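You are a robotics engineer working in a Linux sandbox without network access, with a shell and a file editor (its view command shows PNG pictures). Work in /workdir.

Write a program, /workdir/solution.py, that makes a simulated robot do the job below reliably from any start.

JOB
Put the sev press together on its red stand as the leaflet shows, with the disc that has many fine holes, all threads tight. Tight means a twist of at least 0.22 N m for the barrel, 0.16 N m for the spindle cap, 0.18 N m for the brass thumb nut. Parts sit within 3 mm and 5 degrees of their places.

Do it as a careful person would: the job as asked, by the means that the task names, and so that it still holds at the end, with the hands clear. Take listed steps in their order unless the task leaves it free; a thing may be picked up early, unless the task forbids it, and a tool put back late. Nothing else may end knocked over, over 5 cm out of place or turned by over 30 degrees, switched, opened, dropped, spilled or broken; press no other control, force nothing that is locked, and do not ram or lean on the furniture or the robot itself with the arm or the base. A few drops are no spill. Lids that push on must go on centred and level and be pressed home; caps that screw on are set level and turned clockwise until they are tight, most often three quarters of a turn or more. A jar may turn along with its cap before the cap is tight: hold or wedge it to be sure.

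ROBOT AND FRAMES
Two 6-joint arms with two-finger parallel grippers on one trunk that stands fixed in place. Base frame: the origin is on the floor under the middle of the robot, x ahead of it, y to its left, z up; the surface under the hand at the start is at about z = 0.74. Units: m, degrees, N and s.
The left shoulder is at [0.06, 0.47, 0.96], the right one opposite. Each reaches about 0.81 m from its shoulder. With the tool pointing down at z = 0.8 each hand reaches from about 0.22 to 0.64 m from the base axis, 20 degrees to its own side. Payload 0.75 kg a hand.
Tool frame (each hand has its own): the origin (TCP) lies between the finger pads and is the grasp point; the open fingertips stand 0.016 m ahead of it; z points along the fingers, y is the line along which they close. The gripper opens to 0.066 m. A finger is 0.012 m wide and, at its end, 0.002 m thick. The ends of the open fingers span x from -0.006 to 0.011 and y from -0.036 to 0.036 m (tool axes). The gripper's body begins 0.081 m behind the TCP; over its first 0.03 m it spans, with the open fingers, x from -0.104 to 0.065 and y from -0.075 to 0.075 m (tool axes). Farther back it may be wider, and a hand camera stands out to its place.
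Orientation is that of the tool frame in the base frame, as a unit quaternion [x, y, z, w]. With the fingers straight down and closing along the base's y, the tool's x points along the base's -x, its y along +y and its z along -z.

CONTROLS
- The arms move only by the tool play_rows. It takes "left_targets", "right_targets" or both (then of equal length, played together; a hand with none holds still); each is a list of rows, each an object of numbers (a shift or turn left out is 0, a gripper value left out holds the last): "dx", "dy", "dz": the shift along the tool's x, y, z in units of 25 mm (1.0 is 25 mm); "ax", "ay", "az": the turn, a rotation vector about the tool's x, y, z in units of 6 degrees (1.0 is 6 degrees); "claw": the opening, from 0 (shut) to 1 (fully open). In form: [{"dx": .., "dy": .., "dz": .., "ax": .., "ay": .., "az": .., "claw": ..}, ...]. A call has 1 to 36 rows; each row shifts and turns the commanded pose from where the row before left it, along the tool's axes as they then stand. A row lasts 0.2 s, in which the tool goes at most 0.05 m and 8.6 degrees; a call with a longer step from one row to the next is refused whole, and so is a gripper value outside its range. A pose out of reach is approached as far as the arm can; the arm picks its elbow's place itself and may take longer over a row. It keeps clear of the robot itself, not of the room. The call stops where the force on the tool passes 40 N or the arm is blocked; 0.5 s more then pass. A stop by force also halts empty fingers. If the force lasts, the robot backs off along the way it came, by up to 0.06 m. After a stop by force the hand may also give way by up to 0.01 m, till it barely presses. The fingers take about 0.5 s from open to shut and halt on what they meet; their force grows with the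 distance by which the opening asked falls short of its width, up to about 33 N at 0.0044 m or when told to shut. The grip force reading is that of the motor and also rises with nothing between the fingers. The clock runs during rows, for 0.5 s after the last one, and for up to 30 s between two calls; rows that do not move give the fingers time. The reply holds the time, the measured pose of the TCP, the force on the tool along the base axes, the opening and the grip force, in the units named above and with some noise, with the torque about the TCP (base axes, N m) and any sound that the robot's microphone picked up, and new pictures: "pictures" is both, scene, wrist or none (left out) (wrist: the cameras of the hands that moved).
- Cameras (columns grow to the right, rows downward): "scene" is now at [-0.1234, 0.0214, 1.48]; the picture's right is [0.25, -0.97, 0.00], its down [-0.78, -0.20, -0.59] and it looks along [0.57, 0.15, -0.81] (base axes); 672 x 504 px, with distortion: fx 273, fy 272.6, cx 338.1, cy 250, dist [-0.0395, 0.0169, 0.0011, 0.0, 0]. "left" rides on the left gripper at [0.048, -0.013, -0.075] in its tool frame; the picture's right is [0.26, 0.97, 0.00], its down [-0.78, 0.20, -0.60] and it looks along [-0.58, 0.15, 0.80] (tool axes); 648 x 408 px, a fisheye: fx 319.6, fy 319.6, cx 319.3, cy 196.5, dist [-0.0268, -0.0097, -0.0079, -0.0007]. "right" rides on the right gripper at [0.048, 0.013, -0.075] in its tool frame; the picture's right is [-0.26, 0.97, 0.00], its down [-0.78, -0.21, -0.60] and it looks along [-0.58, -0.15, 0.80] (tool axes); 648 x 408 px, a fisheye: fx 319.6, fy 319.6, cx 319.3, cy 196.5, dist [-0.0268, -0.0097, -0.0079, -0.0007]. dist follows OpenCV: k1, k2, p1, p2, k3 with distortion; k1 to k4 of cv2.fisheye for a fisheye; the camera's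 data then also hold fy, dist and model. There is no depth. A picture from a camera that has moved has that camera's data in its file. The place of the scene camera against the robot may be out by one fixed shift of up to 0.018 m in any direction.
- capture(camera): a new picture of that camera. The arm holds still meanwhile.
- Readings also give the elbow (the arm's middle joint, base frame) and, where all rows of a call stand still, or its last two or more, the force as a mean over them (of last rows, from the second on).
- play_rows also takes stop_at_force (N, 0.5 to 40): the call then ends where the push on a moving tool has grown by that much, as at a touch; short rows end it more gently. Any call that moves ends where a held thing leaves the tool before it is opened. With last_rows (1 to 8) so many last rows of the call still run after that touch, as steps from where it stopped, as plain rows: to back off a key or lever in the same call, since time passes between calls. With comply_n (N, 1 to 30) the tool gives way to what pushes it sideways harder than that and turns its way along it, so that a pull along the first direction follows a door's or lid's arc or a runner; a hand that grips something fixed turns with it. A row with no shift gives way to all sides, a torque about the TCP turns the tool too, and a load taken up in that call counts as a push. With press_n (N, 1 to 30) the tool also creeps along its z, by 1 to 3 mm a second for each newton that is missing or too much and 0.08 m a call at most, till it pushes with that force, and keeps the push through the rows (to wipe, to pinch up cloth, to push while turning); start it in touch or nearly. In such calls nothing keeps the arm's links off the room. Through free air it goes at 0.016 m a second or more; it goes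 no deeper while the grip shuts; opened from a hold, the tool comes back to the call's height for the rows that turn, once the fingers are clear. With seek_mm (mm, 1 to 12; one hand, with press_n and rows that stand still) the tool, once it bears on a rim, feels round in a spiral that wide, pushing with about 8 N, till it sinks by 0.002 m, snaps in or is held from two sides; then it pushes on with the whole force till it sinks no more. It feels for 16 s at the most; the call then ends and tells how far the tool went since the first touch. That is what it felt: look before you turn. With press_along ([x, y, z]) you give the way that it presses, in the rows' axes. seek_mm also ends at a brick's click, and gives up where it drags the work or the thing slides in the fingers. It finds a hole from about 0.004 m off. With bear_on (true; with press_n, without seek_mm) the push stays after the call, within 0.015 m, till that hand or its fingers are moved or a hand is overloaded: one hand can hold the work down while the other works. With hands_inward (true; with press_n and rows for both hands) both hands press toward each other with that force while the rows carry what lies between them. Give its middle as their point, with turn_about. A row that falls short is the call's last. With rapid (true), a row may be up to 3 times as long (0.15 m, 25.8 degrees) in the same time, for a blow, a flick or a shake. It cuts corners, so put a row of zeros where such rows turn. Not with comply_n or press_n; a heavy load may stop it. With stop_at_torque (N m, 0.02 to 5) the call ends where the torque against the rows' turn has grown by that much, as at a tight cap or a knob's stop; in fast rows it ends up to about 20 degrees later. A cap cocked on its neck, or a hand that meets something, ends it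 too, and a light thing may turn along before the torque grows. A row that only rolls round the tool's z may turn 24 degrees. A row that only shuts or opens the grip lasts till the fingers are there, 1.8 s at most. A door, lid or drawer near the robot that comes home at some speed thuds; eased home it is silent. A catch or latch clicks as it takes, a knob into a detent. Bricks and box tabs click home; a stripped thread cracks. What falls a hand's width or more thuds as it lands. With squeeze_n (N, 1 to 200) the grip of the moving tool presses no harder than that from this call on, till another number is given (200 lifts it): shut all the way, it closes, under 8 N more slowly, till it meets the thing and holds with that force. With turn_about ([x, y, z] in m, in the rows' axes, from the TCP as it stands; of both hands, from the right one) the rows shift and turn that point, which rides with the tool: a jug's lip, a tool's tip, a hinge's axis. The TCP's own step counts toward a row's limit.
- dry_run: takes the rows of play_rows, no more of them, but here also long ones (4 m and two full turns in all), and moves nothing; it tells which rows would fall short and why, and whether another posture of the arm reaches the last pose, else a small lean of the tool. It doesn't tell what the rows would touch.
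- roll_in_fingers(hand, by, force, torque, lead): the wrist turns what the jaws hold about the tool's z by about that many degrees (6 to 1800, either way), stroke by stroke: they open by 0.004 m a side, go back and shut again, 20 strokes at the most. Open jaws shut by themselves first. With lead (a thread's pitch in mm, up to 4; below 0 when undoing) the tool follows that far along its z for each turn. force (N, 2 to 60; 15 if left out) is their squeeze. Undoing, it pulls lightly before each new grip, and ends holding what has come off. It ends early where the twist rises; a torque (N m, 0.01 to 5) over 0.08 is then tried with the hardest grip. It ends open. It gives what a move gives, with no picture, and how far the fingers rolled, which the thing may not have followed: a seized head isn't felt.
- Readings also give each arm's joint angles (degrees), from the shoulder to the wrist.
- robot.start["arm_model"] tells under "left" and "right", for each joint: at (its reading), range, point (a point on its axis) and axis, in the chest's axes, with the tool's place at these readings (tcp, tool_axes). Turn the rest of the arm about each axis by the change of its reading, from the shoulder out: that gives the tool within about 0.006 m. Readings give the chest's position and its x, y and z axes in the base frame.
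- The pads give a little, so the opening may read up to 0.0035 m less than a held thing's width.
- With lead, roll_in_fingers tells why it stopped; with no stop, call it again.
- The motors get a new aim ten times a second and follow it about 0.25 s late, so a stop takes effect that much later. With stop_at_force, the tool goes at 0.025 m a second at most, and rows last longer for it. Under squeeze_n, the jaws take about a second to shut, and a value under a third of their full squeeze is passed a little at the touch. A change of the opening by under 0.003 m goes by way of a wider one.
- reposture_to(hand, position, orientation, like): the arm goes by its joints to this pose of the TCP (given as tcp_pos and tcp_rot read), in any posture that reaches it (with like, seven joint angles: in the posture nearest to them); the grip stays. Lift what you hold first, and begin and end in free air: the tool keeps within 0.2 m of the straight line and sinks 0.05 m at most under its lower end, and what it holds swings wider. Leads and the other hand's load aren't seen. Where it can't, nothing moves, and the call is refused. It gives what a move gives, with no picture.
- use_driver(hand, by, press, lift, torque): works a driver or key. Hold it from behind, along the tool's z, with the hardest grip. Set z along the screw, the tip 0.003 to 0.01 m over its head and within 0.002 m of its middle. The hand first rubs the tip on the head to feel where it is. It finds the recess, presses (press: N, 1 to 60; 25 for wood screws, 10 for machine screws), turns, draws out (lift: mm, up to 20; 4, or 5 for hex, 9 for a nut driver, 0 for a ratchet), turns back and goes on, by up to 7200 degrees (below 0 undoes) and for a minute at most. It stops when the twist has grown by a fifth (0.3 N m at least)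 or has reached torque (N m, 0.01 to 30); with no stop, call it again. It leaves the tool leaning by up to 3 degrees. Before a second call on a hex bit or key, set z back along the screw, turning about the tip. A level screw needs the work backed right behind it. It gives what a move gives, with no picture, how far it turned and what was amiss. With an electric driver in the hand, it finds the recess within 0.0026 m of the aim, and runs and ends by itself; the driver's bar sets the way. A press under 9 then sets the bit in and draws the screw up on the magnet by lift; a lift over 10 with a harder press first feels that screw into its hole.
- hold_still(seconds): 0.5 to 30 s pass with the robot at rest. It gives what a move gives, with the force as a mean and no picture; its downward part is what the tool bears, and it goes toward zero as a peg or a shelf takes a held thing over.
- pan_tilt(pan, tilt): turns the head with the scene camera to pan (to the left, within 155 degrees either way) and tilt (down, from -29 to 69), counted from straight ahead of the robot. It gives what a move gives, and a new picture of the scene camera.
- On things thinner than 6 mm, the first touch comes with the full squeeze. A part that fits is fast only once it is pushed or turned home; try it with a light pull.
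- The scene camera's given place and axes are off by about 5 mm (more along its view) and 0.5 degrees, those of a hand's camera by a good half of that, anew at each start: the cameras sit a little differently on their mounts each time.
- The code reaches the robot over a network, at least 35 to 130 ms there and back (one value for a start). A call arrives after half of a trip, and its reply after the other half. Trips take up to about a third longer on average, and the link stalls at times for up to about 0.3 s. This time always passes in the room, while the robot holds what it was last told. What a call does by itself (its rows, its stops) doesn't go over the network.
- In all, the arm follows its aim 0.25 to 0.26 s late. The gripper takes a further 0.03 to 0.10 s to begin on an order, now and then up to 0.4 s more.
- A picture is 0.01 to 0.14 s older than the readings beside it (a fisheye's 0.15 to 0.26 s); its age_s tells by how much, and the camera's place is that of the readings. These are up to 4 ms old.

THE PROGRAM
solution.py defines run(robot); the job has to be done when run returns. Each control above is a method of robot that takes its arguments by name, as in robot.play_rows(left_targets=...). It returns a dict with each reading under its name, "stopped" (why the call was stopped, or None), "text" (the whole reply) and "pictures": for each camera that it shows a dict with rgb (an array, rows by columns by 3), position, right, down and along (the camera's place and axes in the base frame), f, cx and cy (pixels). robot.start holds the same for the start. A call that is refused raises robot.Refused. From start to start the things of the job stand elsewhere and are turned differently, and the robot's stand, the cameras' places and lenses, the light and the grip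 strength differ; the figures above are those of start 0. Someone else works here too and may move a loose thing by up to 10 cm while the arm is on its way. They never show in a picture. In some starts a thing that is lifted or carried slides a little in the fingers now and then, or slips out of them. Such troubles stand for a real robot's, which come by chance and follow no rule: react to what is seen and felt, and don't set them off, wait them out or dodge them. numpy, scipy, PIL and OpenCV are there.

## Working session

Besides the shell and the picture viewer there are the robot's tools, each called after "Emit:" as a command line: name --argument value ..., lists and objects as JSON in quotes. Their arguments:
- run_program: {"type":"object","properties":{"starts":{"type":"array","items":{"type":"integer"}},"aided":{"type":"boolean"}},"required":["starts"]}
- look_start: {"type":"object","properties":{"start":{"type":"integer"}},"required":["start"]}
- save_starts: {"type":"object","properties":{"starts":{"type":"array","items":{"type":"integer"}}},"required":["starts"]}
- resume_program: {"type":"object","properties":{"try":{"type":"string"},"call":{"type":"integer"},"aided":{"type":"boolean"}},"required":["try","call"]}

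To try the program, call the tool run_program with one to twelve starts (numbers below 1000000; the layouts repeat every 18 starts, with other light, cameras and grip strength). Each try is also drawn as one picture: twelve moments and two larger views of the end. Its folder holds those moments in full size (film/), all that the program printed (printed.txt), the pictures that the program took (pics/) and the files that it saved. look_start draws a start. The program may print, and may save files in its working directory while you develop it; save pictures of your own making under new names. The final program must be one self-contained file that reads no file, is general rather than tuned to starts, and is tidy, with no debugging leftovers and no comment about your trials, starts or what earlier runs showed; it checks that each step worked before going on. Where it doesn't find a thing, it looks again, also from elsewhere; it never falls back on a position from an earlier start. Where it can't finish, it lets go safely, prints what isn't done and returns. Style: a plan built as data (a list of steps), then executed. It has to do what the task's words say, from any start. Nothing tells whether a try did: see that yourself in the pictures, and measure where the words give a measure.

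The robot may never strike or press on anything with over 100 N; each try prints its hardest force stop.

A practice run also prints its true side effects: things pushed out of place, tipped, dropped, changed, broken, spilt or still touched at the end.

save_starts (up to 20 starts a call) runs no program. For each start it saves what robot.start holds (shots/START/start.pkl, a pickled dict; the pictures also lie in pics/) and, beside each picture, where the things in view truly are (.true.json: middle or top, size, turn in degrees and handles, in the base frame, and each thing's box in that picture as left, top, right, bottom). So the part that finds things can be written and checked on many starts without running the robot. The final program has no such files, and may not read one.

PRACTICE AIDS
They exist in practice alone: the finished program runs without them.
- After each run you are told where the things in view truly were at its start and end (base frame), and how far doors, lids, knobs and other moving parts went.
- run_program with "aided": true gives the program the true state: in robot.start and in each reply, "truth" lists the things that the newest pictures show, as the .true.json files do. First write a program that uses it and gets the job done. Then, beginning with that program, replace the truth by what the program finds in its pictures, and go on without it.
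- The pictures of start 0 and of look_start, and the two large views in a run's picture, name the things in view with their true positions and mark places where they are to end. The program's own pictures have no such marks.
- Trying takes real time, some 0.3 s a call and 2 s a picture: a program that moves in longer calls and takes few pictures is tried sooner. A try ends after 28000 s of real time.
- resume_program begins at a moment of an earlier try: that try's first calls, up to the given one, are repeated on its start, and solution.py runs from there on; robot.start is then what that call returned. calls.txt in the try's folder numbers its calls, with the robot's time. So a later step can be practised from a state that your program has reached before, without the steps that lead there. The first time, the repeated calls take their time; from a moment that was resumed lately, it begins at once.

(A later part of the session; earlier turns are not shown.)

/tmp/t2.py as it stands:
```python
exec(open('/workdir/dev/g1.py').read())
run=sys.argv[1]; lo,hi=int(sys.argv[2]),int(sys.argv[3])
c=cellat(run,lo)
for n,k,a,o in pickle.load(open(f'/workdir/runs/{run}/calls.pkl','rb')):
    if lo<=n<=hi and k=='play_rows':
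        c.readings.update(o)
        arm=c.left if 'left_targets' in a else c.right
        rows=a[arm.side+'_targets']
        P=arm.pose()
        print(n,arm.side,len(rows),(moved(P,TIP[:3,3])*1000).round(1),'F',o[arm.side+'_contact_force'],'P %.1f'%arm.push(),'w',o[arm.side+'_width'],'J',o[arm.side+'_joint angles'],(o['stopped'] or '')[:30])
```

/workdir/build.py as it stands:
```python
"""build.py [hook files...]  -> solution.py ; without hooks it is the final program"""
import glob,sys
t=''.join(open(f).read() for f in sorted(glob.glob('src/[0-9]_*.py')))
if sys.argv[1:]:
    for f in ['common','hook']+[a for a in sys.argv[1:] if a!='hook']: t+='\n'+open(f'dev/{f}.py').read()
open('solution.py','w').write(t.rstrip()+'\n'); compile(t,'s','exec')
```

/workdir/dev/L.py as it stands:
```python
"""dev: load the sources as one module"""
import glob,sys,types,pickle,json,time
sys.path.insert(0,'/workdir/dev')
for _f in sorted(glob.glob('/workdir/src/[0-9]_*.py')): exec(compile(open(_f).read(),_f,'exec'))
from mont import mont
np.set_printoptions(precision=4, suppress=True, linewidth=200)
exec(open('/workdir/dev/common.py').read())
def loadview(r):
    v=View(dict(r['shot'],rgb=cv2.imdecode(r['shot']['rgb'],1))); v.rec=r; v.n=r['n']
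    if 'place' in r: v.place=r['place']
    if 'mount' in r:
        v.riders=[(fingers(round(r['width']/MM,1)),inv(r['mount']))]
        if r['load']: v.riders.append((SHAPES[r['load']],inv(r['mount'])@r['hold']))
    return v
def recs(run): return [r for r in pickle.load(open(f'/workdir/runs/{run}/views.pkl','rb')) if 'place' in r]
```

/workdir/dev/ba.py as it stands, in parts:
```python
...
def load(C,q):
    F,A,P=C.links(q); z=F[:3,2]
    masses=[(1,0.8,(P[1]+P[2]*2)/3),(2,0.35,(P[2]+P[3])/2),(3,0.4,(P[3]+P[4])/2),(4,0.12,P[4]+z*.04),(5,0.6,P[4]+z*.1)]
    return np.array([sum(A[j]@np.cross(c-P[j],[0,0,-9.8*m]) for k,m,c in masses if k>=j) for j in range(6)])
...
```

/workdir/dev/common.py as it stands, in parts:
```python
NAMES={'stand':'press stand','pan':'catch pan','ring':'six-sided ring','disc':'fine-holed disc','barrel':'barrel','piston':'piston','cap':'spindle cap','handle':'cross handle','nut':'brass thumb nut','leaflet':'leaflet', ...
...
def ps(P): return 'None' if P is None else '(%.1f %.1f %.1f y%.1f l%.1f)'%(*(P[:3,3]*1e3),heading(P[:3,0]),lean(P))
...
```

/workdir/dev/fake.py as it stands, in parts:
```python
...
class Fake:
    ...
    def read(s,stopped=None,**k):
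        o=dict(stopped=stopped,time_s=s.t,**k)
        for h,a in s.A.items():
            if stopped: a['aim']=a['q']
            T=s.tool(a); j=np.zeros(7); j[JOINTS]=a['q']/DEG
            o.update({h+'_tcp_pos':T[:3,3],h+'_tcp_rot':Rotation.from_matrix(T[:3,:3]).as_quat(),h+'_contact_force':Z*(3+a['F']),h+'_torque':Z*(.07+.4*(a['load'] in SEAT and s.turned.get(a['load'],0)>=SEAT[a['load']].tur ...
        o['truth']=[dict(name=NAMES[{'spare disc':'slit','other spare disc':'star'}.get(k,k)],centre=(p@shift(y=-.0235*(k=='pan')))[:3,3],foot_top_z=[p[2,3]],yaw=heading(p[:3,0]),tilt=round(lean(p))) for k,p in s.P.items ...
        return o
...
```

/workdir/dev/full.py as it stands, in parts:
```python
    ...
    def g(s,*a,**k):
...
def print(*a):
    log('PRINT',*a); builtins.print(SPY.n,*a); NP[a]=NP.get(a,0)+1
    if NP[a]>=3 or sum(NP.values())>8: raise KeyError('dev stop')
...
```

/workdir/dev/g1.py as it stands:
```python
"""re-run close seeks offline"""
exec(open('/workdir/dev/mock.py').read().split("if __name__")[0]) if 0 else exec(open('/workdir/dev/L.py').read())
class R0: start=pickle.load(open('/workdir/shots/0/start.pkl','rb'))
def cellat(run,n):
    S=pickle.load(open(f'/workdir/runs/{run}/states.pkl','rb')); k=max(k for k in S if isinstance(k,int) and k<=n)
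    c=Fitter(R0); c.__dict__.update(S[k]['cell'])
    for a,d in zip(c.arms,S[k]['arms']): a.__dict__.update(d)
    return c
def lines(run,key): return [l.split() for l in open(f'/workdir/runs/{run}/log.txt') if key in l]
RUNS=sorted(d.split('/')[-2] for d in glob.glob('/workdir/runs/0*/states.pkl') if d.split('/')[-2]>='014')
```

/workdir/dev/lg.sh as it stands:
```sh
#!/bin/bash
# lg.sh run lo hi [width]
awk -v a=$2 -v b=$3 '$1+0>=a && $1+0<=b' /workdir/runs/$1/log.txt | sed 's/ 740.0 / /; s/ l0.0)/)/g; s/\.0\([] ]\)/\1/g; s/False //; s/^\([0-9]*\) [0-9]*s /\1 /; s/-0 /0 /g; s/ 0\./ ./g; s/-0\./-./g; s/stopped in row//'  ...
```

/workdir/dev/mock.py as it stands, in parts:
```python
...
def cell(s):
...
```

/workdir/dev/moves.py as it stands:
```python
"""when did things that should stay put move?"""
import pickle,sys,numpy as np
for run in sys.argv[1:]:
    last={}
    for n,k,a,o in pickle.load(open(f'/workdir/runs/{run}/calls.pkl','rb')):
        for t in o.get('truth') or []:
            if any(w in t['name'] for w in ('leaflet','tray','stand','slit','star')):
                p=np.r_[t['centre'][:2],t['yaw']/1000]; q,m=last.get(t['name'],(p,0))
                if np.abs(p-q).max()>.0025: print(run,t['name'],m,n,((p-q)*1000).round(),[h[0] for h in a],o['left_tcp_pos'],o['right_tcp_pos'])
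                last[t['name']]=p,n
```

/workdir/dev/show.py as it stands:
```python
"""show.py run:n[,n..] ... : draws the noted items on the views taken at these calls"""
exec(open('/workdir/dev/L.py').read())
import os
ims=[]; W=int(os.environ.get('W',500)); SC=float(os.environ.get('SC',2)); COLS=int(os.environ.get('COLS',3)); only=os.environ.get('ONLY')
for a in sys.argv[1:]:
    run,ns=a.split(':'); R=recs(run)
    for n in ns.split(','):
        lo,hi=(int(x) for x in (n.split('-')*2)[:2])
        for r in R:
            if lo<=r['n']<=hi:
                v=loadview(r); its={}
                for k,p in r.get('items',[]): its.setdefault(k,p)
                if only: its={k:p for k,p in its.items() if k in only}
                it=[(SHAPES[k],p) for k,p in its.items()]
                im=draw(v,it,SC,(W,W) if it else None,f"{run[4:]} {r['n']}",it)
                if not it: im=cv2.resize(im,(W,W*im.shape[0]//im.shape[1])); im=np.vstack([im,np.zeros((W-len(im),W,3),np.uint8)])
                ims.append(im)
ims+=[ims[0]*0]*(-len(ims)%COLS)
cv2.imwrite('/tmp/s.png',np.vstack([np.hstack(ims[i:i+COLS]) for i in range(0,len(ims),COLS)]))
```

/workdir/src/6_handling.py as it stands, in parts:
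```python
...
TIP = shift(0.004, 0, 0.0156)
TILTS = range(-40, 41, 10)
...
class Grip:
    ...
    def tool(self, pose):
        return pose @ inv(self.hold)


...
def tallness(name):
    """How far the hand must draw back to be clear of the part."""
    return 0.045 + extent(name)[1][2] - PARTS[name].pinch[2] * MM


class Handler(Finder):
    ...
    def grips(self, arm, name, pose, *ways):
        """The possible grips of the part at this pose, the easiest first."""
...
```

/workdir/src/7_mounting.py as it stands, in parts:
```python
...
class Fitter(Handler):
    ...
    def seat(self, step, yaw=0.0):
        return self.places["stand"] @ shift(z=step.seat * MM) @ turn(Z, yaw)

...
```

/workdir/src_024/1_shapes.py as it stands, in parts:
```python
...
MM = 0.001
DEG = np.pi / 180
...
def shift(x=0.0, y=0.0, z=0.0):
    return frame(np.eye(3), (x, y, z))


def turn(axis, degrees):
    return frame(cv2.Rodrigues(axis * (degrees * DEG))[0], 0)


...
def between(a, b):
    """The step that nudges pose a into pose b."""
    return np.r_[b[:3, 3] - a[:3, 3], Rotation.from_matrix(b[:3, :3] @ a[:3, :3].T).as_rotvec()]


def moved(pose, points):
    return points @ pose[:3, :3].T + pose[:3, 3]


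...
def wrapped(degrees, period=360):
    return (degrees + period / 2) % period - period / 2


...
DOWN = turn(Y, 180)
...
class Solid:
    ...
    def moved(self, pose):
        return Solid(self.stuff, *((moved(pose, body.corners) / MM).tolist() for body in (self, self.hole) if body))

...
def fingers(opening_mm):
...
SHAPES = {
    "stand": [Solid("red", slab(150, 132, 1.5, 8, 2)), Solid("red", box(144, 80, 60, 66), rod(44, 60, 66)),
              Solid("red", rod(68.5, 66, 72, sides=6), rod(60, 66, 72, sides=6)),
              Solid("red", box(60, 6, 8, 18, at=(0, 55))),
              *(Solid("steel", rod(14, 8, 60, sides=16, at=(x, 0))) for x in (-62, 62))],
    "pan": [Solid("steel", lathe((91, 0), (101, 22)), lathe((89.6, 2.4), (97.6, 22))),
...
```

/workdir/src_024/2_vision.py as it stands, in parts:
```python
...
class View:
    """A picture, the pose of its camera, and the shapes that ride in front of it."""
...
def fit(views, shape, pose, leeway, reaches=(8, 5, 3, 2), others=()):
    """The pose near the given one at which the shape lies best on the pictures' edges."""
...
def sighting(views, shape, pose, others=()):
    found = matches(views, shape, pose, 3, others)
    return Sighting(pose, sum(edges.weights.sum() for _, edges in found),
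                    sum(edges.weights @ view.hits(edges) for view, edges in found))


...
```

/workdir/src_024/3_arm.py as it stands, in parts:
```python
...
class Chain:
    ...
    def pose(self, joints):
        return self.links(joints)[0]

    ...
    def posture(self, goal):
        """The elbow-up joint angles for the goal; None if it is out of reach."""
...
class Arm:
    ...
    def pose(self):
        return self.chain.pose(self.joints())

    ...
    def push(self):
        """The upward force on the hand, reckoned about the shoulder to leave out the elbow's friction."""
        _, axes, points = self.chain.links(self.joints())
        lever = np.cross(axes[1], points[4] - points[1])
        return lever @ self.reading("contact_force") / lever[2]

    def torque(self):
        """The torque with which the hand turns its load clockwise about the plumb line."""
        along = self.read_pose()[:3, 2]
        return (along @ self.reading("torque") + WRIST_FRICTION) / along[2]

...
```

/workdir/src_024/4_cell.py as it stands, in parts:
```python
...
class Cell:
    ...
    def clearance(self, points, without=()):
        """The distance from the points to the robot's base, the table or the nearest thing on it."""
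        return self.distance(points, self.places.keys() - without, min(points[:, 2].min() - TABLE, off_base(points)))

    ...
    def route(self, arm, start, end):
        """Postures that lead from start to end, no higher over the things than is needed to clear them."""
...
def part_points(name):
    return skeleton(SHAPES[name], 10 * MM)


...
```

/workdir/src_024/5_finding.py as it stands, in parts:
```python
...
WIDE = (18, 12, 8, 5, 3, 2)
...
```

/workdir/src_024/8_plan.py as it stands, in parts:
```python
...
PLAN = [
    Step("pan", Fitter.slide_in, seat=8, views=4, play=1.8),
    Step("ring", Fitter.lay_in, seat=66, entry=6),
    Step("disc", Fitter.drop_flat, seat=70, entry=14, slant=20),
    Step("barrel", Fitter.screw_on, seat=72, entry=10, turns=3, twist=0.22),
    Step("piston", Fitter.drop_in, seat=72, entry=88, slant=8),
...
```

```bash
cd /workdir && export OPENBLAS_NUM_THREADS=1; bash dev/lg.sh 024_start101 1081 1170 250 | grep -v "press " ; cat > /tmp/sq4.py <<'E'
exec(open('/workdir/dev/g1.py').read())
run=sys.argv[1]; lo,hi=int(sys.argv[2]),int(sys.argv[3])
c=cellat(run,lo); arm=c.left; T={}; out=[]
for n,k,a,o in pickle.load(open(f'/workdir/runs/{run}/calls.pkl','rb')):
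    for t in o.get('truth') or []: T[t['name']]=t
    if lo<=n<=hi and k=='play_rows':
        c.readings.update(o); y={k:T[NAMES[k]]['yaw'] for k in('cap','handle','nut')}
        out.append('%d r%d w%.0f z%.0f P%.0f T%.0f h%d n%d'%(n,len(a['left_targets']),o['left_width']*1e3,1e3*(moved(arm.pose(),TIP[:3,3])[2]-.74),arm.push(),100*arm.torque(),wrapped(y['handle']-y['cap'],90),wrapped(y['nut']-y['cap'])))
print(' | '.join(out))
E
python3 /tmp/sq4.py 024_start101 1088 1135;  python3 /tmp/sq4.py 024_start101 975 986;  python3 /tmp/sq4.py 024_start101 1012 1022
```

```text
1081 MEASURE handle .57/132 (0 .7 215.1 y-98.3) true (0 0 216 y82 t0)
1081 MARK handle
1087 twist 2024 (-.5 -.4 227.4 y71.4 l0.3) P -8.4 T -.12 true (-1 -.2 227 y-11 t0) (477 67 y-102.0)
1088 twist 2084 (-.6 -.7 226.9 y55.1 l0.2) P 3.1 T -.16 true (-1 -.2 227 y-27 t0) (477 67 y-102.0)
1089 twist 2100 (-.2 -.8 226.8 y45.5 l0.2) P 4.2 T -.04 true (0 0 227 y-37 t0) (477 67 y-102.0)
1100 twist 2110 (-.5 .6 227 y121.4 l0.4) P -5.6 T -.06 true (0 0 227 y-47 t0) (477 67 y-102.0)
1101 twist 2120 (-.1 .4 227 y111.3 l0.2) P -6.1 T -.16 true (0 0 227 y-57 t0) (477 67 y-102.0)
1102 twist 2130 (0.1 .7 227.1 y101.9 l0.3) P -5.6 T -.05 true (0 0 227 y-67 t0) (477 67 y-102.0)
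1103 twist 2139 (0.1 .5 226.9 y91.6 l0.2) P -5.6 T -.14 true (0 0 227 y-77 t0) (477 67 y-102.0)
1104 twist 2150 (0.2 .6 226.7 y81.5 l0.1) P -5.1 T -.11 true (0 0 227 y-87 t0) (477 67 y-102.0)
1105 twist 2160 (0.2 .3 226.8 y71.3 l0.4) P -6 T -.04 true (-1 -.2 227 y-97 t0) (477 67 y-102.0)
1106 twist 2170 (0.4 .4 226 y62.1 l0.6) P 8.5 T .10 true (0 0 227 y-105 t0) (477 67 y-102.0)
1111 WOUND nut 2170 .05 l30 g33 dw-.2 s-102 9:-7 5:-7 3:-8 4:-8 2:-8
1112 twist 2186 (0.9 -.2 226.1 y45.4 l0.5) P 8.5 T .10 true (0 0 227 y-106 t0) (477 67 y-102.0)
1117 WOUND nut 2186 .21 l30 g34 dw-.7 s-102 26:-9 17:-9 21:-10 21:-12 19:-13
1133 WOUND nut 2203 .34 l31 g33 dw0.1 s-102 5:-13 6:-13 18:-13 20:-14 36:-15 24:-15 34:-16
1145 WOUND nut 2210 .32 l30 g32 dw0 s-102 8:-16 9:-17 32:-16 32:-17 27:-17 34:-17
1152 MEASURE nut .71/41 (-.3 .4 227.9 y124.1) true (0 0 227 y-116 t0)
1152 MARK nut
1158 MEASURE pan .59/153 (-.7 -.2 7.8 y0.4) true (-.9 -1.2 8 y0 t0)
1164 MEASURE pan .57/149 (0 -.6 8 y-.2) true (-.9 -1.2 8 y0 t0)
1164 MARK pan
1167 FINAL pan(-.9 -1.2 8 y0 t0) ring(0 0 66 y-123 t0) disc(-1 -.2 70 y23 t0) barrel(0 0 72 y19 t0) piston(0 0 72 y128 t0) cap(0 0 149 y-98 t0) handle(0 0 216 y72 t0) nut(0 0 227 y-116 t0) handle(0 0 216 y72 t0) nut(0 0 227 y-116 t0) pan(-.9 -1.2 8 y
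1167 CPU {'travel': 10, 'calibrate': 18, 'put_down': 0, 'review': 11, 'seek': 80, 'survey': 53, 'close_views': 7, 'find_press': 108, 'way_in': 7, 'grips': 12, 'hover': 2, 'confirm': 3, 'advance': 1, 'check_load': 21, 'measure': 87, 'carry_out': 267, 
1167 END cpu 345 real 2481 {'play_rows': [982.0, 1741], 'pan_tilt': [1.0, 2], 'capture': [184.0, 220]}
1088 r4 w25 z231 P3 T-16 h-9 n71 | 1089 r3 w25 z230 P4 T-4 h-10 n61 | 1090 r2 w39 z233 P4 T-13 h-9 n61 | 1091 r14 w39 z235 P4 T-3 h-9 n61 | 1093 r1 w39 z234 P3 T-4 h-9 n61 | 1094 r1 w39 z232 P0 T-5 h-9 n61 | 1095 r1 w39 z233 P1 T0 h-9 n61 | 1096 r1 w39 z236 P5 T1 h-9 n61 | 1097 r1 w39 z231 P2 T-5 h-9 n61 | 1098 r1 w39 z234 P-7 T-1 h-9 n61 | 1099 r2 w25 z235 P-2 T1 h-8 n61 | 1100 r3 w25 z235 P-6 T-6 h-8 n51 | 1101 r3 w25 z235 P-6 T-16 h-9 n41 | 1102 r3 w25 z235 P-6 T-5 h-9 n31 | 1103 r3 w25 z235 P-6 T-14 h-9 n21 | 1104 r3 w25 z235 P-5 T-11 h-9 n11 | 1105 r3 w25 z235 P-6 T-4 h-9 n1 | 1106 r3 w25 z234 P9 T10 h-9 n-7 | 1107 r3 w25 z234 P5 T9 h-9 n-7 | 1108 r3 w25 z234 P9 T5 h-9 n-7 | 1109 r3 w25 z234 P8 T3 h-9 n-8 | 1110 r3 w25 z234 P8 T4 h-9 n-8 | 1111 r3 w25 z234 P4 T2 h-9 n-8 | 1112 r3 w24 z234 P9 T10 h-9 n-8 | 1113 r3 w24 z234 P6 T26 h-9 n-9 | 1114 r3 w24 z234 P6 T17 h-9 n-9 | 1115 r3 w24 z234 P6 T21 h-9 n-10 | 1116 r3 w24 z234 P8 T21 h-9 n-12 | 1117 r3 w24 z234 P6 T19 h-9 n-13 | 1118 r2 w39 z234 P4 T-6 h-9 n-13 | 1119 r15 w39 z232 P4 T-5 h-9 n-13 | 1121 r1 w39 z233 P4 T-2 h-9 n-13 | 1122 r1 w39 z235 P3 T-7 h-9 n-13 | 1123 r1 w39 z232 P3 T-5 h-9 n-13 | 1124 r1 w39 z231 P-8 T-5 h-9 n-13 | 1125 r1 w39 z234 P-7 T-0 h-9 n-13 | 1126 r2 w24 z234 P-7 T-11 h-9 n-13 | 1127 r3 w24 z234 P-8 T5 h-9 n-13 | 1128 r3 w24 z234 P-8 T6 h-9 n-13 | 1129 r3 w24 z234 P-7 T18 h-9 n-13 | 1130 r3 w24 z234 P-9 T20 h-9 n-14 | 1131 r3 w24 z234 P-8 T36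 h-9 n-15 | 1132 r3 w24 z234 P-8 T24 h-9 n-15 | 1133 r3 w24 z234 P-8 T34 h-9 n-16 | 1134 r2 w39 z234 P-9 T-9 h-9 n-16
975 r2 w38 z235 P4 T-9 h4 n-31 | 976 r18 w38 z237 P4 T-6 h4 n-31 | 978 r2 w24 z237 P10 T0 h3 n-32 | 979 r13 w24 z236 P-8 T-9 h3 n-92 | 980 r11 w24 z236 P11 T4 h3 n-145 | 981 r2 w39 z235 P5 T-1 h3 n-145 | 982 r18 w39 z236 P4 T-5 h6 n-145 | 984 r2 w25 z236 P4 T-9 h6 n-145 | 985 r13 w25 z236 P-5 T-18 h6 n155 | 986 r11 w25 z235 P10 T-5 h6 n103
1012 r18 w38 z235 P4 T-2 h7 n-122 | 1014 r2 w25 z235 P8 T-5 h6 n-122 | 1015 r13 w25 z235 P-7 T-15 h5 n177 | 1016 r11 w25 z234 P11 T-5 h5 n125 | 1017 r2 w39 z233 P5 T-2 h5 n125 | 1018 r18 w39 z235 P5 T-5 h9 n125 | 1020 r1 w39 z235 P5 T0 h9 n125 | 1021 r2 w25 z234 P9 T-10 h8 n125 | 1022 r13 w25 z234 P-7 T-19 h8 n65
```

```bash
cd /workdir && export OPENBLAS_NUM_THREADS=1; grep -E "MOVED|MARK" runs/024_start103/log.txt | cut -c1-80; cat dev/g1.py; cat > /tmp/n1.py <<'E'
exec(open('/workdir/dev/g1.py').read())
c=cellat('024_start103',880)
print(ps(c.places['nut']),ps(c.places['stand']),ps(c.places['handle']))
for arm in c.arms:
    for cants in ((0,),(-15,15),(-25,25)):
        G=c.grips(arm,'nut',c.places['nut'],(-70,-60,-53,-46,*TILTS,46,53,60,70),cants)
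        print(arm.side,cants,[(g.kind[0],round(float(g.effort),1)) for g in G[:8]])
E
python3 build.py; python3 /tmp/n1.py
```

```text
40 110s MARK cal0
75 205s MARK cal0
98 250s MARK cal
154 423s MARK cal
207 536s MARK pan
258 602s MARK ring
297 661s MARK disc
470 999s MARK barrel
525 1139s MARK cal
612 1302s MARK piston
764 1598s MARK cap
876 1778s MARK handle
"""re-run close seeks offline"""
exec(open('/workdir/dev/mock.py').read().split("if __name__")[0]) if 0 else exec(open('/workdir/dev/L.py').read())
class R0: start=pickle.load(open('/workdir/shots/0/start.pkl','rb'))
def cellat(run,n):
    S=pickle.load(open(f'/workdir/runs/{run}/states.pkl','rb')); k=max(k for k in S if isinstance(k,int) and k<=n)
    c=Fitter(R0); c.__dict__.update(S[k]['cell'])
    for a,d in zip(c.arms,S[k]['arms']): a.__dict__.update(d)
    return c
def lines(run,key): return [l.split() for l in open(f'/workdir/runs/{run}/log.txt') if key in l]
RUNS=sorted(d.split('/')[-2] for d in glob.glob('/workdir/runs/0*/states.pkl') if d.split('/')[-2]>='014')
(515.9 98.0 739.9 y5.7 l0.0) (465.9 185.3 739.8 y3.0 l0.0) (465.8 185.3 955.6 y-75.2 l0.0)
left (0,) []
left (-15, 15) [(20, 3.5), (30, 3.7), (-20, 3.8)]
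left (-25, 25) []
right (0,) []
right (-15, 15) []
right (-25, 25) []
```

```bash
cd /workdir && export OPENBLAS_NUM_THREADS=1; ls runs/024_start103/film | tail -4; for r in runs/01[5-9]_* runs/02[0-4]_*; do [ -f $r/log.txt ] && awk -v r=$(basename $r) '/MARK/{m=$4} /MOVED stand/{gsub(/\[/,"",$5); if ($5*$5+$6*$6>600) printf "%s after %s; ", substr(r,2,2) substr(r,10), m}' $r/log.txt; done; echo
```

```text
08_1067s.png
09_1314s.png
10_1540s.png
11_1850s.png
2055 after cal; 
```

```bash
cd /workdir && cat > /tmp/n2.py <<'E'
__name__='x'
exec(open('/workdir/dev/mock.py').read())
for s in map(int,sys.argv[1:]):
  for name,k in (('nut',7),('handle',6),('cap',5),('piston',4)):
    c=cell(s); S=c.places['stand']; c.places={'stand':S}
    for st in PLAN[:k]: c.places[st.part]=c.seat(st,30*(st.part=='handle')); c.mounted.append(st.part)
    rows=[]
    for r in (0.10,0.12,0.14,0.17):
        row=''
        for b in range(0,360,30):
            P=shift(*S[:3,3])@turn(Z,b)@shift(r)@turn(Z,90); c.places.pop(name,None)
            if c.clearance(moved(P,part_points(name))+5*MM*Z)<4*MM: row+='.'; continue
            c.places[name]=P; best=np.inf
            for arm in c.arms:
                G=c.grips(arm,name,P,(-46,-30,-15,0,15,30,46))[:1]
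                for g in G:
                    try: c.route(arm,arm.chain.posture(shift(0.33,0.56*arm.sign,1.0)@DOWN),arm.chain.posture(g.tool(P)@shift(z=-tallness(name)))); best=min(best,g.effort)
                    except Trouble: best=min(best,8)
                if best<1: break
            row+='X' if best==np.inf else str(min(9,int(best)))
        rows.append(row)
    print(s,name,*rows,flush=True)
E
export OPENBLAS_NUM_THREADS=1; (timeout 550 python3 /tmp/n2.py 0 3 > /tmp/m1.txt & timeout 550 python3 /tmp/n2.py 5 1 > /tmp/m2.txt; wait); cat /tmp/m1.txt /tmp/m2.txt
```

```text
0 nut X.0..10.00.X 100000000012 000000000001 000000000002
0 handle X.XX..X.XX.. 11010011001X X0000000000X X000000000XX
0 cap ............ 1.0..10.00.4 10000000000X 000000000002
0 piston ..00....00.. 1.00000.0001 000000000001 000000000001
3 nut .20.0..00.0X 41000000000X X0000000000X X0000000000X
3 handle ..X.XX..X.XX X1010000111X X0000000000X X0000000000X
3 cap ............ .10.0..00.1X X0000000000X X0000000000X
3 piston ....00....0X 200.00000.0X 200000000001 X0000000000X
5 nut 10.0.2.1.0.X 000000100011 000000000001 000000000001
5 handle X..X..X..X.. 000100100111 00000010000X 000000X000XX
5 cap X........... 0000.0.000.1 000000100001 000000000000
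5 piston 1.....2..... 000000000001 000000000000 000000000000
1 nut 00000.X.200. 000003X30000 000005.40000 00000...0000
1 handle .X..X..X..X. 00001XXX1011 00000..X0000 00000...0000
1 cap .0.......... 10001...100. 00000...0000 00000...0000
1 piston .0.....X.... 000001X10000 000002.20000 00000...0000
```

```bash
cd /workdir && export OPENBLAS_NUM_THREADS=1; bash dev/lg.sh 024_start99 255 300 130; python3 /tmp/t2.py 024_start99 270 277 | cut -c1-150; echo; bash dev/lg.sh 024_start99 620 650 130;  echo; bash dev/lg.sh 024_start93 700 730 130; echo;  bash dev/lg.sh 024_start94 835 960 130 | grep -v "press " | head -24; python3 dev/moves.py 024_start{91,93,94,97,99,101,103} | cut -c1-150
```

```text
256 seek barrel 2 1 .54/20 (11.5 121.5 1.2 y-179.8) true (9.8 121.4 0 y-51 t0)
256 PICK left barrel tilt (0, 0) eff .92 open 64 (375.9 -15.2 741.1 y-.9)
259 confirm barrel .52 [0.6 -1 -.3 | 0 0 -.7]
261 confirm barrel .53 [-.3 .3 -.3 | 0 0 .6]
267 advance left 1.6 [0 1.1 1.6 | .4 -.2 .2] P 3.1 
273 inhand barrel [0 .3 -.2 | 0 0 -.1] .42 (14 120.7 25.2 y-179.5 l0.6) true (11.8 120.5 24 y-51 t1) w .049
274   stopped:  9 (left hand): the force on the tool passed its limit at 40 N (the readings are from after the stop); the commande
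274 PRINT Trouble: the left arm was stopped on its way:  9 (left hand): the force on the tool passed its limit at 40 N (the readin
274 LAY left barrel (480 390 744 y-175.9)
277 inhand barrel [0.2 -.2 -.3 | 0 0 -.2] .45 (-82.2 -282.4 31.7 y5.2 l1.0) true (-80.1 -284 30 y134 t2) w .049
282 advance left .6 [-.2 -.2 .6 | .2 .3 .1] P 7.2 (-81 -287 4 y134 t1)
285 advance left 0 [0 0 0 | 0 0 0] P -8.5 
291 press 2 .66/668 [-.2 -.1 0 | 0 0 .1] true (393 104 y178.0)
295 seek barrel 2 1 .55/20 (-83.9 -285.8 4.4 y-177.1) true (-80 -287 4 y134 t0)
295 PICK left barrel tilt (0, 0) eff .00 open 64 (478.5 390.2 744.2 y1.9)
297 confirm barrel .55 [-.3 -.3 0 | 0 0 .5]
299 confirm barrel .57 [0.4 -.2 -1.1 | 0 0 4.2]
270 left 1 [377.7 -17.4 805.9] F [-16.1, 24.1, -0.8] P 2.3 w 0.0657 J [57.1, 56.8, 0.0, 43.5, 0.7, 78.4, -137.2] 
271 left 2 [378.1 -17.3 806. ] F [2.2, -1.4, 4.0] P 3.7 w 0.049 J [57.1, 56.8, 0.0, 43.4, 0.6, 78.4, -137.2] 
272 left 5 [376.7 -15.7 830.4] F [0.6, -0.2, -12.7] P -12.8 w 0.049 J [57.1, 55.5, 0.0, 41.4, 0.6, 82.5, -137.1] 
274 left 36 [372.7  -5.6 878. ] F [-9.6, 15.5, -4.8] P -0.5 w 0.049 J [56.9, 50.7, 0.0, 41.4, 0.7, 87.5, -132.6] stopped in row 9 (left hand): 
275 left 36 [471.3 376.1 873.8] F [20.2, -4.7, -5.4] P -11.6 w 0.049 J [12.3, 20.5, 0.0, 95.4, 1.8, 64.0, -4.8] 
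276 left 8 [476.  387.9 836.6] F [2.1, -1.1, 3.4] P 2.9 w 0.049 J [10.6, 24.1, 0.0, 97.7, 2.0, 57.8, 0.3] 

621 press 2 .73/245 [-.7 1.3 0 | 0 0 0] true (394 104 y178.0)
621 MEASURE cap .78/165 (0 -.7 149.7 y-147.1) true (0 0 149 y27 t0)
621 MARK cap
625 SQUARE (0 0 149 y-63.1) (0 0 149 y27 t0)
629 seek handle 2 1 .74/49 (85.5 151.2 2.3 y-86 l2.7) true (82.7 153 0 y-88 t0)
629 PICK left handle tilt (-10, 0) eff .33 open 33 (301.6 -44.4 742.2 y93 l2.7)
631 PRINT Trouble: the handle is no longer where it was; trying again.
638 press 2 .70/490 [0.2 .7 0 | 0 0 -0] true (394 104 y178.0)
642 SQUARE (0 0 149 y-53.1) (0 0 149 y27 t0)
646 seek handle 2 1 .79/65 (121.9 116.9 -.4 y-87.6) true (119.9 118.3 0 y-87 t0)
646 PICK left handle tilt (0, 0) eff 1.40 open 33 (265.9 -8.6 739.5 y91.3)
648 confirm handle .85 [0.5 -.3 -.4 | 0 0 -.3]
650 confirm handle .81 [-.1 -.3 .2 | 0 0 -.1]

700 press 2 .66/255 [0 .7 0 | 0 0 -3.6] true (470 70 y-140.0)
700 MEASURE cap .72/165 (0.1 0 149.7 y71.4) true (0 0 149 y-154 t0)
700 MARK cap
705 SQUARE (0 0 149 y125.4) (0 0 149 y-154 t0)
711 seek handle 2 1 .84/92 (257.1 203.3 3.5 y-64.8) true (257.8 201.4 4 y115 t0)
711 PICK right handle tilt (20, 0) eff .29 open 33 (399.2 -249.8 743.4 y155.3)
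713 PRINT Trouble: the handle is no longer where it was; trying again.
720 press 2 .68/499 [0.2 -.3 0 | 0 0 -0] true (470 70 y-140.0)
725 SQUARE (0 0 149 y125.4) (0 0 149 y-154 t0)

836 advance left 16.5 [0.9 -1.2 16.5 | -1.1 -.4 -0] P 12.1 (-2.5 4.8 233 y108 t0)
848 advance left 16.2 [0.9 -.7 16.2 | -.8 -.7 .3] P 13.1 (-4.4 3.6 233 y136 t0)
860 advance left 16.6 [1 -.6 16.6 | -.8 -.9 -0] P 15.2 (-2.5 4.8 232 y108 t0)
871 advance left 16.4 [1.5 -1.2 16.4 | -.8 -1 .2] P 13.7 (-3.3 2.7 233 y136 t0)
883 advance left 16.7 [0.8 -.7 16.7 | -1.1 -.6 .2] P 14.9 (-1.4 3.9 233 y108 t0)
895 advance left 16.5 [0.8 -.5 16.5 | -.8 -.8 -.2] P 13.9 (-3.3 2.7 233 y136 t0)
904 advance left 16.8 [0.5 .7 16.8 | -.6 -.4 .1] P 12.1 (-.6 6 232 y122 t1)
913 advance left 16.7 [1.2 -1 16.7 | -.9 -.4 .2] P 12.8 (-.6 6 233 y122 t1)
923 advance left 16.8 [1.9 -1.3 16.8 | -.5 -.2 .1] P 15.2 (-1.6 5.9 232 y122 t1)
932 advance left 17 [0.3 -.1 17 | .5 -.1 .3] P 12.4 (-4.7 6.5 231 y122 t2)
943 advance left 16.7 [0.2 -1 16.7 | -.1 -.9 .3] P 18.1 (-5.5 4.4 232 y122 t1)
952 advance left 16.8 [0.7 .1 16.8 | -.7 -.5 .3] P 15.4 (-4.4 3.6 232 y122 t1)
953 PRINT Trouble: the handle doesn't go in; trying again.
953 LAY left handle (480 390 744 y145.5)
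955 inhand handle [1.2 -.8 .1 | 0 0 .5] .24 (-46 325.7 32.5 y151.2 l0.1) true (-51.4 326.4 30 y151 t2) w .0182
960 advance left 1.2 [1.1 -.8 1.2 | -.1 -.7 -0] P 12.1 (-48.3 325.7 4 y151 t1)
024_start94 grey tray 690 691 [ 3. -1.  0.] ['l'] [0.2956, -0.1719, 0.7539] [0.3312, -0.5575, 1.0002]
024_start101 grey tray 749 750 [-3.  0. -1.] ['r'] [0.3353, 0.5598, 0.9966] [0.3609, -0.3014, 0.7677]
024_start103 press stand 30 31 [ 85.  19. -14.] ['r'] [0.3202, 0.5615, 0.9977] [0.3306, 0.0761, 0.8758]
```

```bash
cd /workdir && export OPENBLAS_NUM_THREADS=1; bash dev/lg.sh 024_start94 668 735 150; bash dev/lg.sh 024_start94 965 1015 150 | grep -E "PICK|inhand|adv"; W=500 COLS=2 python3 dev/show.py 024_start94:$(grep "inhand handle" runs/024_start94/log.txt | head -3 | awk '{printf "%s,",$1}')$(grep "confirm handle" runs/024_start94/log.txt | sed -n 2p | awk '{print $1}')
```

```text
673 seek handle 2 1 .72/68 (-143.8 -245.9 7.3 y102 l3.0) true (-143.8 -248.4 4 y103 t8)
673 PICK left handle tilt (-40, 0) eff 1.16 open 33 (319.8 -167.9 747.1 y95.9 l3.0)
677 confirm handle .47 [0.5 -7.9 -.4 | 0 0 .1]
679 confirm handle .43 [0.2 -.3 1.4 | 0 0 -.2]
689 advance left .6 [-.2 .8 .1 | -.4 .4 -.4] P 3.1 
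693 inhand handle [-.2 .8 0 | 0 0 -1.7] .28 (-142.1 -250.8 35 y102.6 l3.9) true (-144.1 -245.4 33 y103 t5) w .0186
695 inhand handle [0 .6 0 | 0 0 1] .26 (-1.3 3.6 253.1 y121.4 l0.5) true (-4.9 8.5 252 y122 t1) w .0186
695 press 1 .00/0 [0 0 0 | 0 0 0] true (485 64 y-6.0)
697 inhand handle [0 .1 0 | 0 0 .1] .25 (0.9 -.6 245.9 y121.8 l0.6) true (-2.4 3.8 246 y123 t1) w .0186
697 press 1 .00/0 [0 0 0 | 0 0 0] true (485 64 y-6.0)
708 advance left 15.9 [0.7 -1 15.9 | -.8 -.9 0] P 13.8 (-2.4 3.8 233 y123 t1)
719 advance left 16.1 [1 .2 16.1 | -.9 -.2 .4] P 17 (-1.5 4.9 233 y109 t0)
731 advance left 15.9 [0.6 -.7 15.9 | -.8 -.7 -.3] P 12 (-3.3 2.7 233 y136 t0)
979 PICK left handle tilt (20, 0) eff .20 open 33 (478.6 392.5 743.8 y145.5)
990 advance left .8 [-.3 -.2 .9 | .4 0 -.1] P 4.2 
993 inhand handle [-.3 .1 .1 | 0 0 -0] .60 (-45.1 328.1 38 y151 l0.3) true (-45.4 327 34 y151 t0) w .0182
996 inhand handle [0 .1 .1 | 0 0 -.2] .57 (1.2 -2.5 257.6 y-63.8 l0.3) true (1.2 -1.9 256 y-64 t0) w .0182
998 inhand handle [-.2 0 .1 | 0 0 -0] .55 (-1 1.7 236.8 y-64.2 l1.3) true (-.3 3 234 y-64 t1) w .0182
1014 advance left .8 [0.1 -1.2 .8 | -.4 -.4 .2] P 12.1 (0 0 215 y-64 t0)
```

View /tmp/s.png

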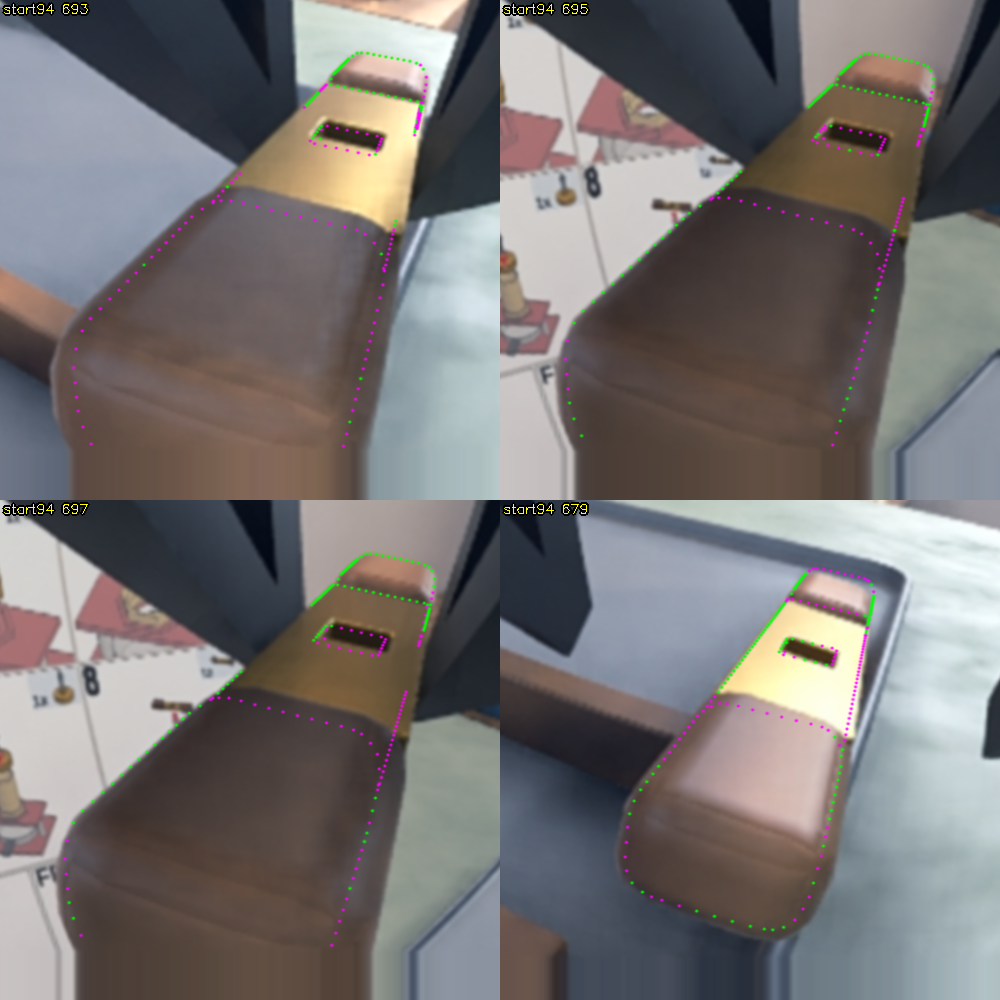

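```bash
cd /workdir && cat dev/inhand.py; cat > /tmp/ih.py <<'E'
exec(open('/workdir/dev/g1.py').read())
import re
for run in [r for r in RUNS if r>='017' and r[:3] not in('022','023')][int(sys.argv[1])::2]:
    Ls=[' '.join(l) for l in lines(run,' inhand ')]
    Ls=[l for l in Ls if float(l.split('] ')[1].split()[0])<0.45 and 'barrel' not in l]
    if not Ls: continue
    R={r['n']:r for r in recs(run)}; lastn=-99
    for l in Ls:
        n=int(l.split()[0]); name=l.split()[3]; r=R[n]
        if n-lastn<8: continue
        lastn=n
        v=View(dict(r['shot'],rgb=cv2.imdecode(r['shot']['rgb'],1))); v.place=r['mount']; v.riders=[(fingers(round(r['width']/MM,1)),inv(r['mount'])),(SHAPES[name],inv(r['mount'])@r['hold'])]
        sh=SHAPES[name]; tool=r['place']@inv(r['mount'])
        f=lambda lee,re_:sighting([v],sh,fit([v],sh,r['hold'],lee,re_))
        a=f(np.r_[1.2*MM,.6*MM,.3*MM,.1*DEG,.1*DEG,2*DEG],WIDE[2:]); b=f(np.r_[5*MM,.6*MM,4*MM,.1*DEG,5*DEG,2*DEG],(26,)+WIDE)
        P=re.findall(r'\(([-\d.]+) ([-\d.]+) ([-\d.]+) y',l); e=np.array(P[1],float)-np.array(P[0],float)
        c=cellat(run,n); d=(inv(c.places['stand'])[:3,:3]@(tool@b.pose-tool@a.pose)[:3,3])*1e3
        if b.share>a.share+.06 or norm(e[:2])>3.5: print(run[1:3]+run[9:],n,name,'%.2f>%.2f'%(a.share,b.share),'err',e.round(1),'corr',d.round(1),'pitch %.0f'%(between(a.pose,b.pose)[4]/DEG),flush=True)
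E
export OPENBLAS_NUM_THREADS=1; (timeout 550 python3 /tmp/ih.py 0 > /tmp/m1.txt & timeout 550 python3 /tmp/ih.py 1 > /tmp/m2.txt; wait); cat /tmp/m1.txt /tmp/m2.txt | tr -s ' '
```

```text
import glob,re,numpy as np,sys
D={}
for f in sorted(glob.glob('/workdir/runs/0*/log.txt')):
    run=f.split('/')[-2]
    if run<sys.argv[1]: continue
    first=None; kind=None
    for l in open(f):
        if 'PICK' in l: first=None; kind=l.split('tilt ')[1].split(')')[0]+')'
        m=re.search(r'^(\d+) .*inhand (\w+) \[(.*?)\|.*\] ([\d.]+) \(([-\d.]+) ([-\d.]+) ([-\d.]+) y\S+ l([\d.]+)\) true \(([-\d.]+) ([-\d.]+) ([-\d.]+) y\S+ t(\d+)',l)
        if m:
            s=float(m[4]); first=first or s
            e=np.array([float(m[5+i])-float(m[9+i]) for i in range(3)]); dl=abs(float(m[8])-int(m[12]))
            near=np.hypot(float(m[5]),float(m[6]))<120
            bad=dl>6 or near and (np.hypot(*e[:2])>4 or abs(e[2])>6)
            D.setdefault(m[2],[]).append((s,s/first,bad,run[4:],m[1],e.round(),dl,kind,m[3]))
for k,v in D.items():
    g=np.array([x[:2] for x in v if not x[2]])
    print(k,len(g),'share',np.percentile(g[:,0],[0,2,10,50]).round(2),'ratio',np.percentile(g[:,1],[0,2,10]).round(2))
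    for x in v:
        if x[2]: print('    BAD %.2f %.2f'%x[:2],*x[3:6],'%.0f'%x[6],*x[7:])
1741 95 pan 0.40>0.62 err [ 0.5 0.3 -0.7] corr [-0.1 1.2 1.6] pitch -2
1838 757 handle 0.42>0.69 err [-0.2 5.1 -7.1] corr [-2.9 3.1 0.2] pitch 5
1914 81 ring 0.35>0.49 err [-0.4 0.5 0.1] corr [-1.5 1.3 -0.6] pitch -3
2062 168 ring 0.40>0.51 err [-0.2 4.4 -0.7] corr [ 1.7 1.7 -1.4] pitch -2
2062 500 cap 0.33>0.54 err [-3.4 2.6 -4.3] corr [ 0. -0.1 -1.5] pitch 3
2062 859 nut 0.39>0.57 err [ 2.9 -2.8 -0.6] corr [ 2.3 -2.2 1.9] pitch 3
2064 527 cap 0.43>0.44 err [ 0. -4. -1.4] corr [ 0.5 -0.2 -0.3] pitch -1
2184 889 nut 0.45>0.51 err [ 0.3 -1.3 -1.1] corr [ 0. -0.4 0.8] pitch -1
24101 98 pan 0.42>0.56 err [ 0.6 -0.2 -1.2] corr [ 0.2 -0.1 3.3] pitch -2
24101 137 ring 0.36>0.43 err [ 2. -0.8 0. ] corr [-0.1 -0.3 1.2] pitch -3
24101 553 cap 0.34>0.35 err [ -1.4 10.2 -11.4] corr [-0.1 -0.1 0.1] pitch 0
24101 785 handle 0.43>0.53 err [-1.8 -2.9 -2.1] corr [-0.4 -2.6 -2.7] pitch -4
24101 859 nut 0.40>0.55 err [-0.3 0.3 -2. ] corr [-2.4 -0.3 1. ] pitch 5
2491 736 handle 0.43>0.53 err [-2.3 -2. -0.7] corr [ 1.1 0.5 -0.8] pitch 1
2494 693 handle 0.28>0.49 err [-2. 5.4 -2. ] corr [-1.8 4.2 2.4] pitch 2
2494 955 handle 0.24>0.35 err [-5.4 0.7 -2.5] corr [-0.4 0.1 1.2] pitch 1
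2499 83 pan 0.41>0.67 err [ 2.4 -1.4 -2. ] corr [-0.4 1.8 -0.8] pitch -1
2499 91 pan 0.36>0.50 err [-0.3 -0.3 -3. ] corr [-0.6 0.6 -5.2] pitch 1
2499 136 ring 0.37>0.60 err [-2.8 -1. -1.5] corr [-2.4 0.8 -0.4] pitch -1
2499 516 cap 0.39>0.46 err [-11. -0.3 -11.5] corr [-0.7 0.8 -2.4] pitch 2
1847 113 pan 0.43>0.50 err [-7.6 -0.4 -6.6] corr [2.1 0.2 2.6] pitch 4
1847 165 pan 0.43>0.53 err [ 0.1 -3. -21.6] corr [0. 0.8 2.7] pitch -3
1852 530 cap 0.47>0.54 err [-0.3 -0.5 -0.4] corr [ 1.5 -0. 1.2] pitch -0
2055 89 pan 0.38>0.46 err [ -0.6 -12.5 -59.5] corr [-0.1 -3.3 -9.3] pitch -2
2055 102 pan 0.17>0.70 err [ -22.2 -126. 10.3] corr [-2.5 -0.2 23.9] pitch 17
2055 145 pan 0.26>0.36 err [ 0.7 -1.2 -1. ] corr [ 0.5 -0.2 3.5] pitch 4
2055 784 nut 0.35>0.38 err [-3.2 1.8 -1.6] corr [-2. 0.7 2.1] pitch -1
2063 90 pan 0.37>0.56 err [ 0.5 -0.3 -0.8] corr [-0.2 0.2 -3.4] pitch 1
2067 704 nut 0.30>0.20 err [ -2.5 -3.3 -19.3] corr [0.9 0.9 0.9] pitch 2
2154 119 pan 0.40>0.68 err [-0.9 0.4 -1.4] corr [-0.1 1.4 2.7] pitch -4
2164 491 cap 0.36>0.42 err [ 0.6 -1.9 -0.4] corr [-0.4 -1. -1.9] pitch 2
2175 758 nut 0.45>0.52 err [ 0. -0.5 -2.8] corr [ 0. -0.1 -0.2] pitch 1
2185 538 cap 0.44>0.45 err [ 5.3 1.2 -4.3] corr [ 0.1 -0.1 0.3] pitch -1
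2185 826 nut 0.44>0.51 err [-1. 1.7 -1. ] corr [-2.3 1.8 1.2] pitch -0
2497 221 ring 0.29>0.52 err [0.2 5.3 0.1] corr [0.5 0.1 0.7] pitch -2
```

```bash
cd /workdir && export OPENBLAS_NUM_THREADS=1; for s in 91 93 94 97 99 101 103; do echo $s $(grep "MEASURE pan" runs/024_start$s/log.txt | sed 's/.*pan //; s/ l0.0//; s/ t0//; s/\/[0-9]*//; s/true //; s/ 8.0 / /' | tr '\n' '|'); done; bash dev/lg.sh 024_start97 108 150 140
```

```text
91 0.63 (1.0 -3.8 7.3 y0.3) (1.5 -3.9 y-0.0)|0.53 (1.5 -3.5 7.9 y-0.2) (1.5 -3.9 y-0.0)|0.53 (-0.5 -0.1 9.1 y-0.4) (-0.1 -0.7 y-0.0)|0.60 (-0.4 0.5 y0.3) (-1.0 -0.2 8.0 y-0.0)|0.60 (-0.2 0.1 7.9 y0.1) (-1.0 -0.2 y-0.0)|
93 0.60 (-0.3 2.0 7.7 y0.1) (-0.8 1.6 y-0.0)|0.60 (-0.3 2.0 y-0.2) (-0.8 1.6 8.0 y-0.0)|0.59 (-0.1 0.3 8.1 y0.1) (-0.9 0.2 y-0.0)|0.70 (-1.4 1.1 6.3 y1.1) (-1.9 -0.1 y1.0)|0.73 (-1.3 0.9 7.1 y1.4) (-1.9 -0.1 y1.0)|
94 0.57 (-0.5 -0.2 8.9 y-0.8) (-0.2 -0.5 y-0.0)|0.78 (-1.4 -0.2 7.0 y2.3) (-0.9 -0.7 y1.0)|0.72 (-1.9 0.1 7.2 y2.3) (-0.9 -0.7 y1.0)|
97 0.62 (1.5 -1.1 8.8 y0.1) (1.8 -1.8 y-0.0)|0.66 (1.1 -0.8 8.1 y0.7) (0.8 -1.7 y-0.0)|0.61 (0.5 -1.6 8.7 y1.0) (0.8 -1.7 y-0.0)|
99 0.56 (0.3 -0.5 8.7 y-0.1) (-0.2 -0.5 y-0.0)|0.69 (0.6 -0.8 8.2 y-0.4) (0.8 -0.5 y-0.0)|0.70 (0.8 -0.1 8.8 y-0.4) (0.8 -0.5 y-0.0)|
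101 0.67 (-0.4 -0.6 6.9 y0.1) (0.4 -1.8 y0.0)|0.59 (-0.7 -0.2 7.8 y0.4) (-0.9 -1.2 y-0.0)|0.57 (-0.0 -0.6 y-0.2) (-0.9 -1.2 8.0 y-0.0)|
103 0.48 (0.1 -1.5 8.9 y0.3) (0.7 -1.6 y0.0)|
108 advance left 1.5 [1.8 -.8 1.5 | -.6 -.6 .3] P 4.6 
113 PRINT Trouble: the pan slipped out of the fingers; trying again.
114   stopped:  1 (left hand): the held thing left the tool; the commanded pose is now the measured one
120 press 2 .73/439 [0 .4 0 | 0 0 -0] true (442 215 y-85.0)
124 seek pan 2 1 .59/53 (-291.9 40 5.5 y-87.5) true (-293.6 36.6 4 y-88 t0)
124 PICK left pan tilt (0, 0) eff .11 open 32 (459.6 503 745.3 y-172.5)
126 confirm pan .62 [1.9 2.7 .5 | 0 0 -0]
128 confirm pan .54 [0.1 -.2 0 | 0 0 12.6]
136 advance left 2.8 [2.2 .8 2.8 | 0 -.4 0] P 10.5 
141 PRINT Trouble: the fingers missed the pan; trying again.
148 press 2 .72/467 [0.2 .1 0 | 0 0 0] true (442 215 y-85.0)
```

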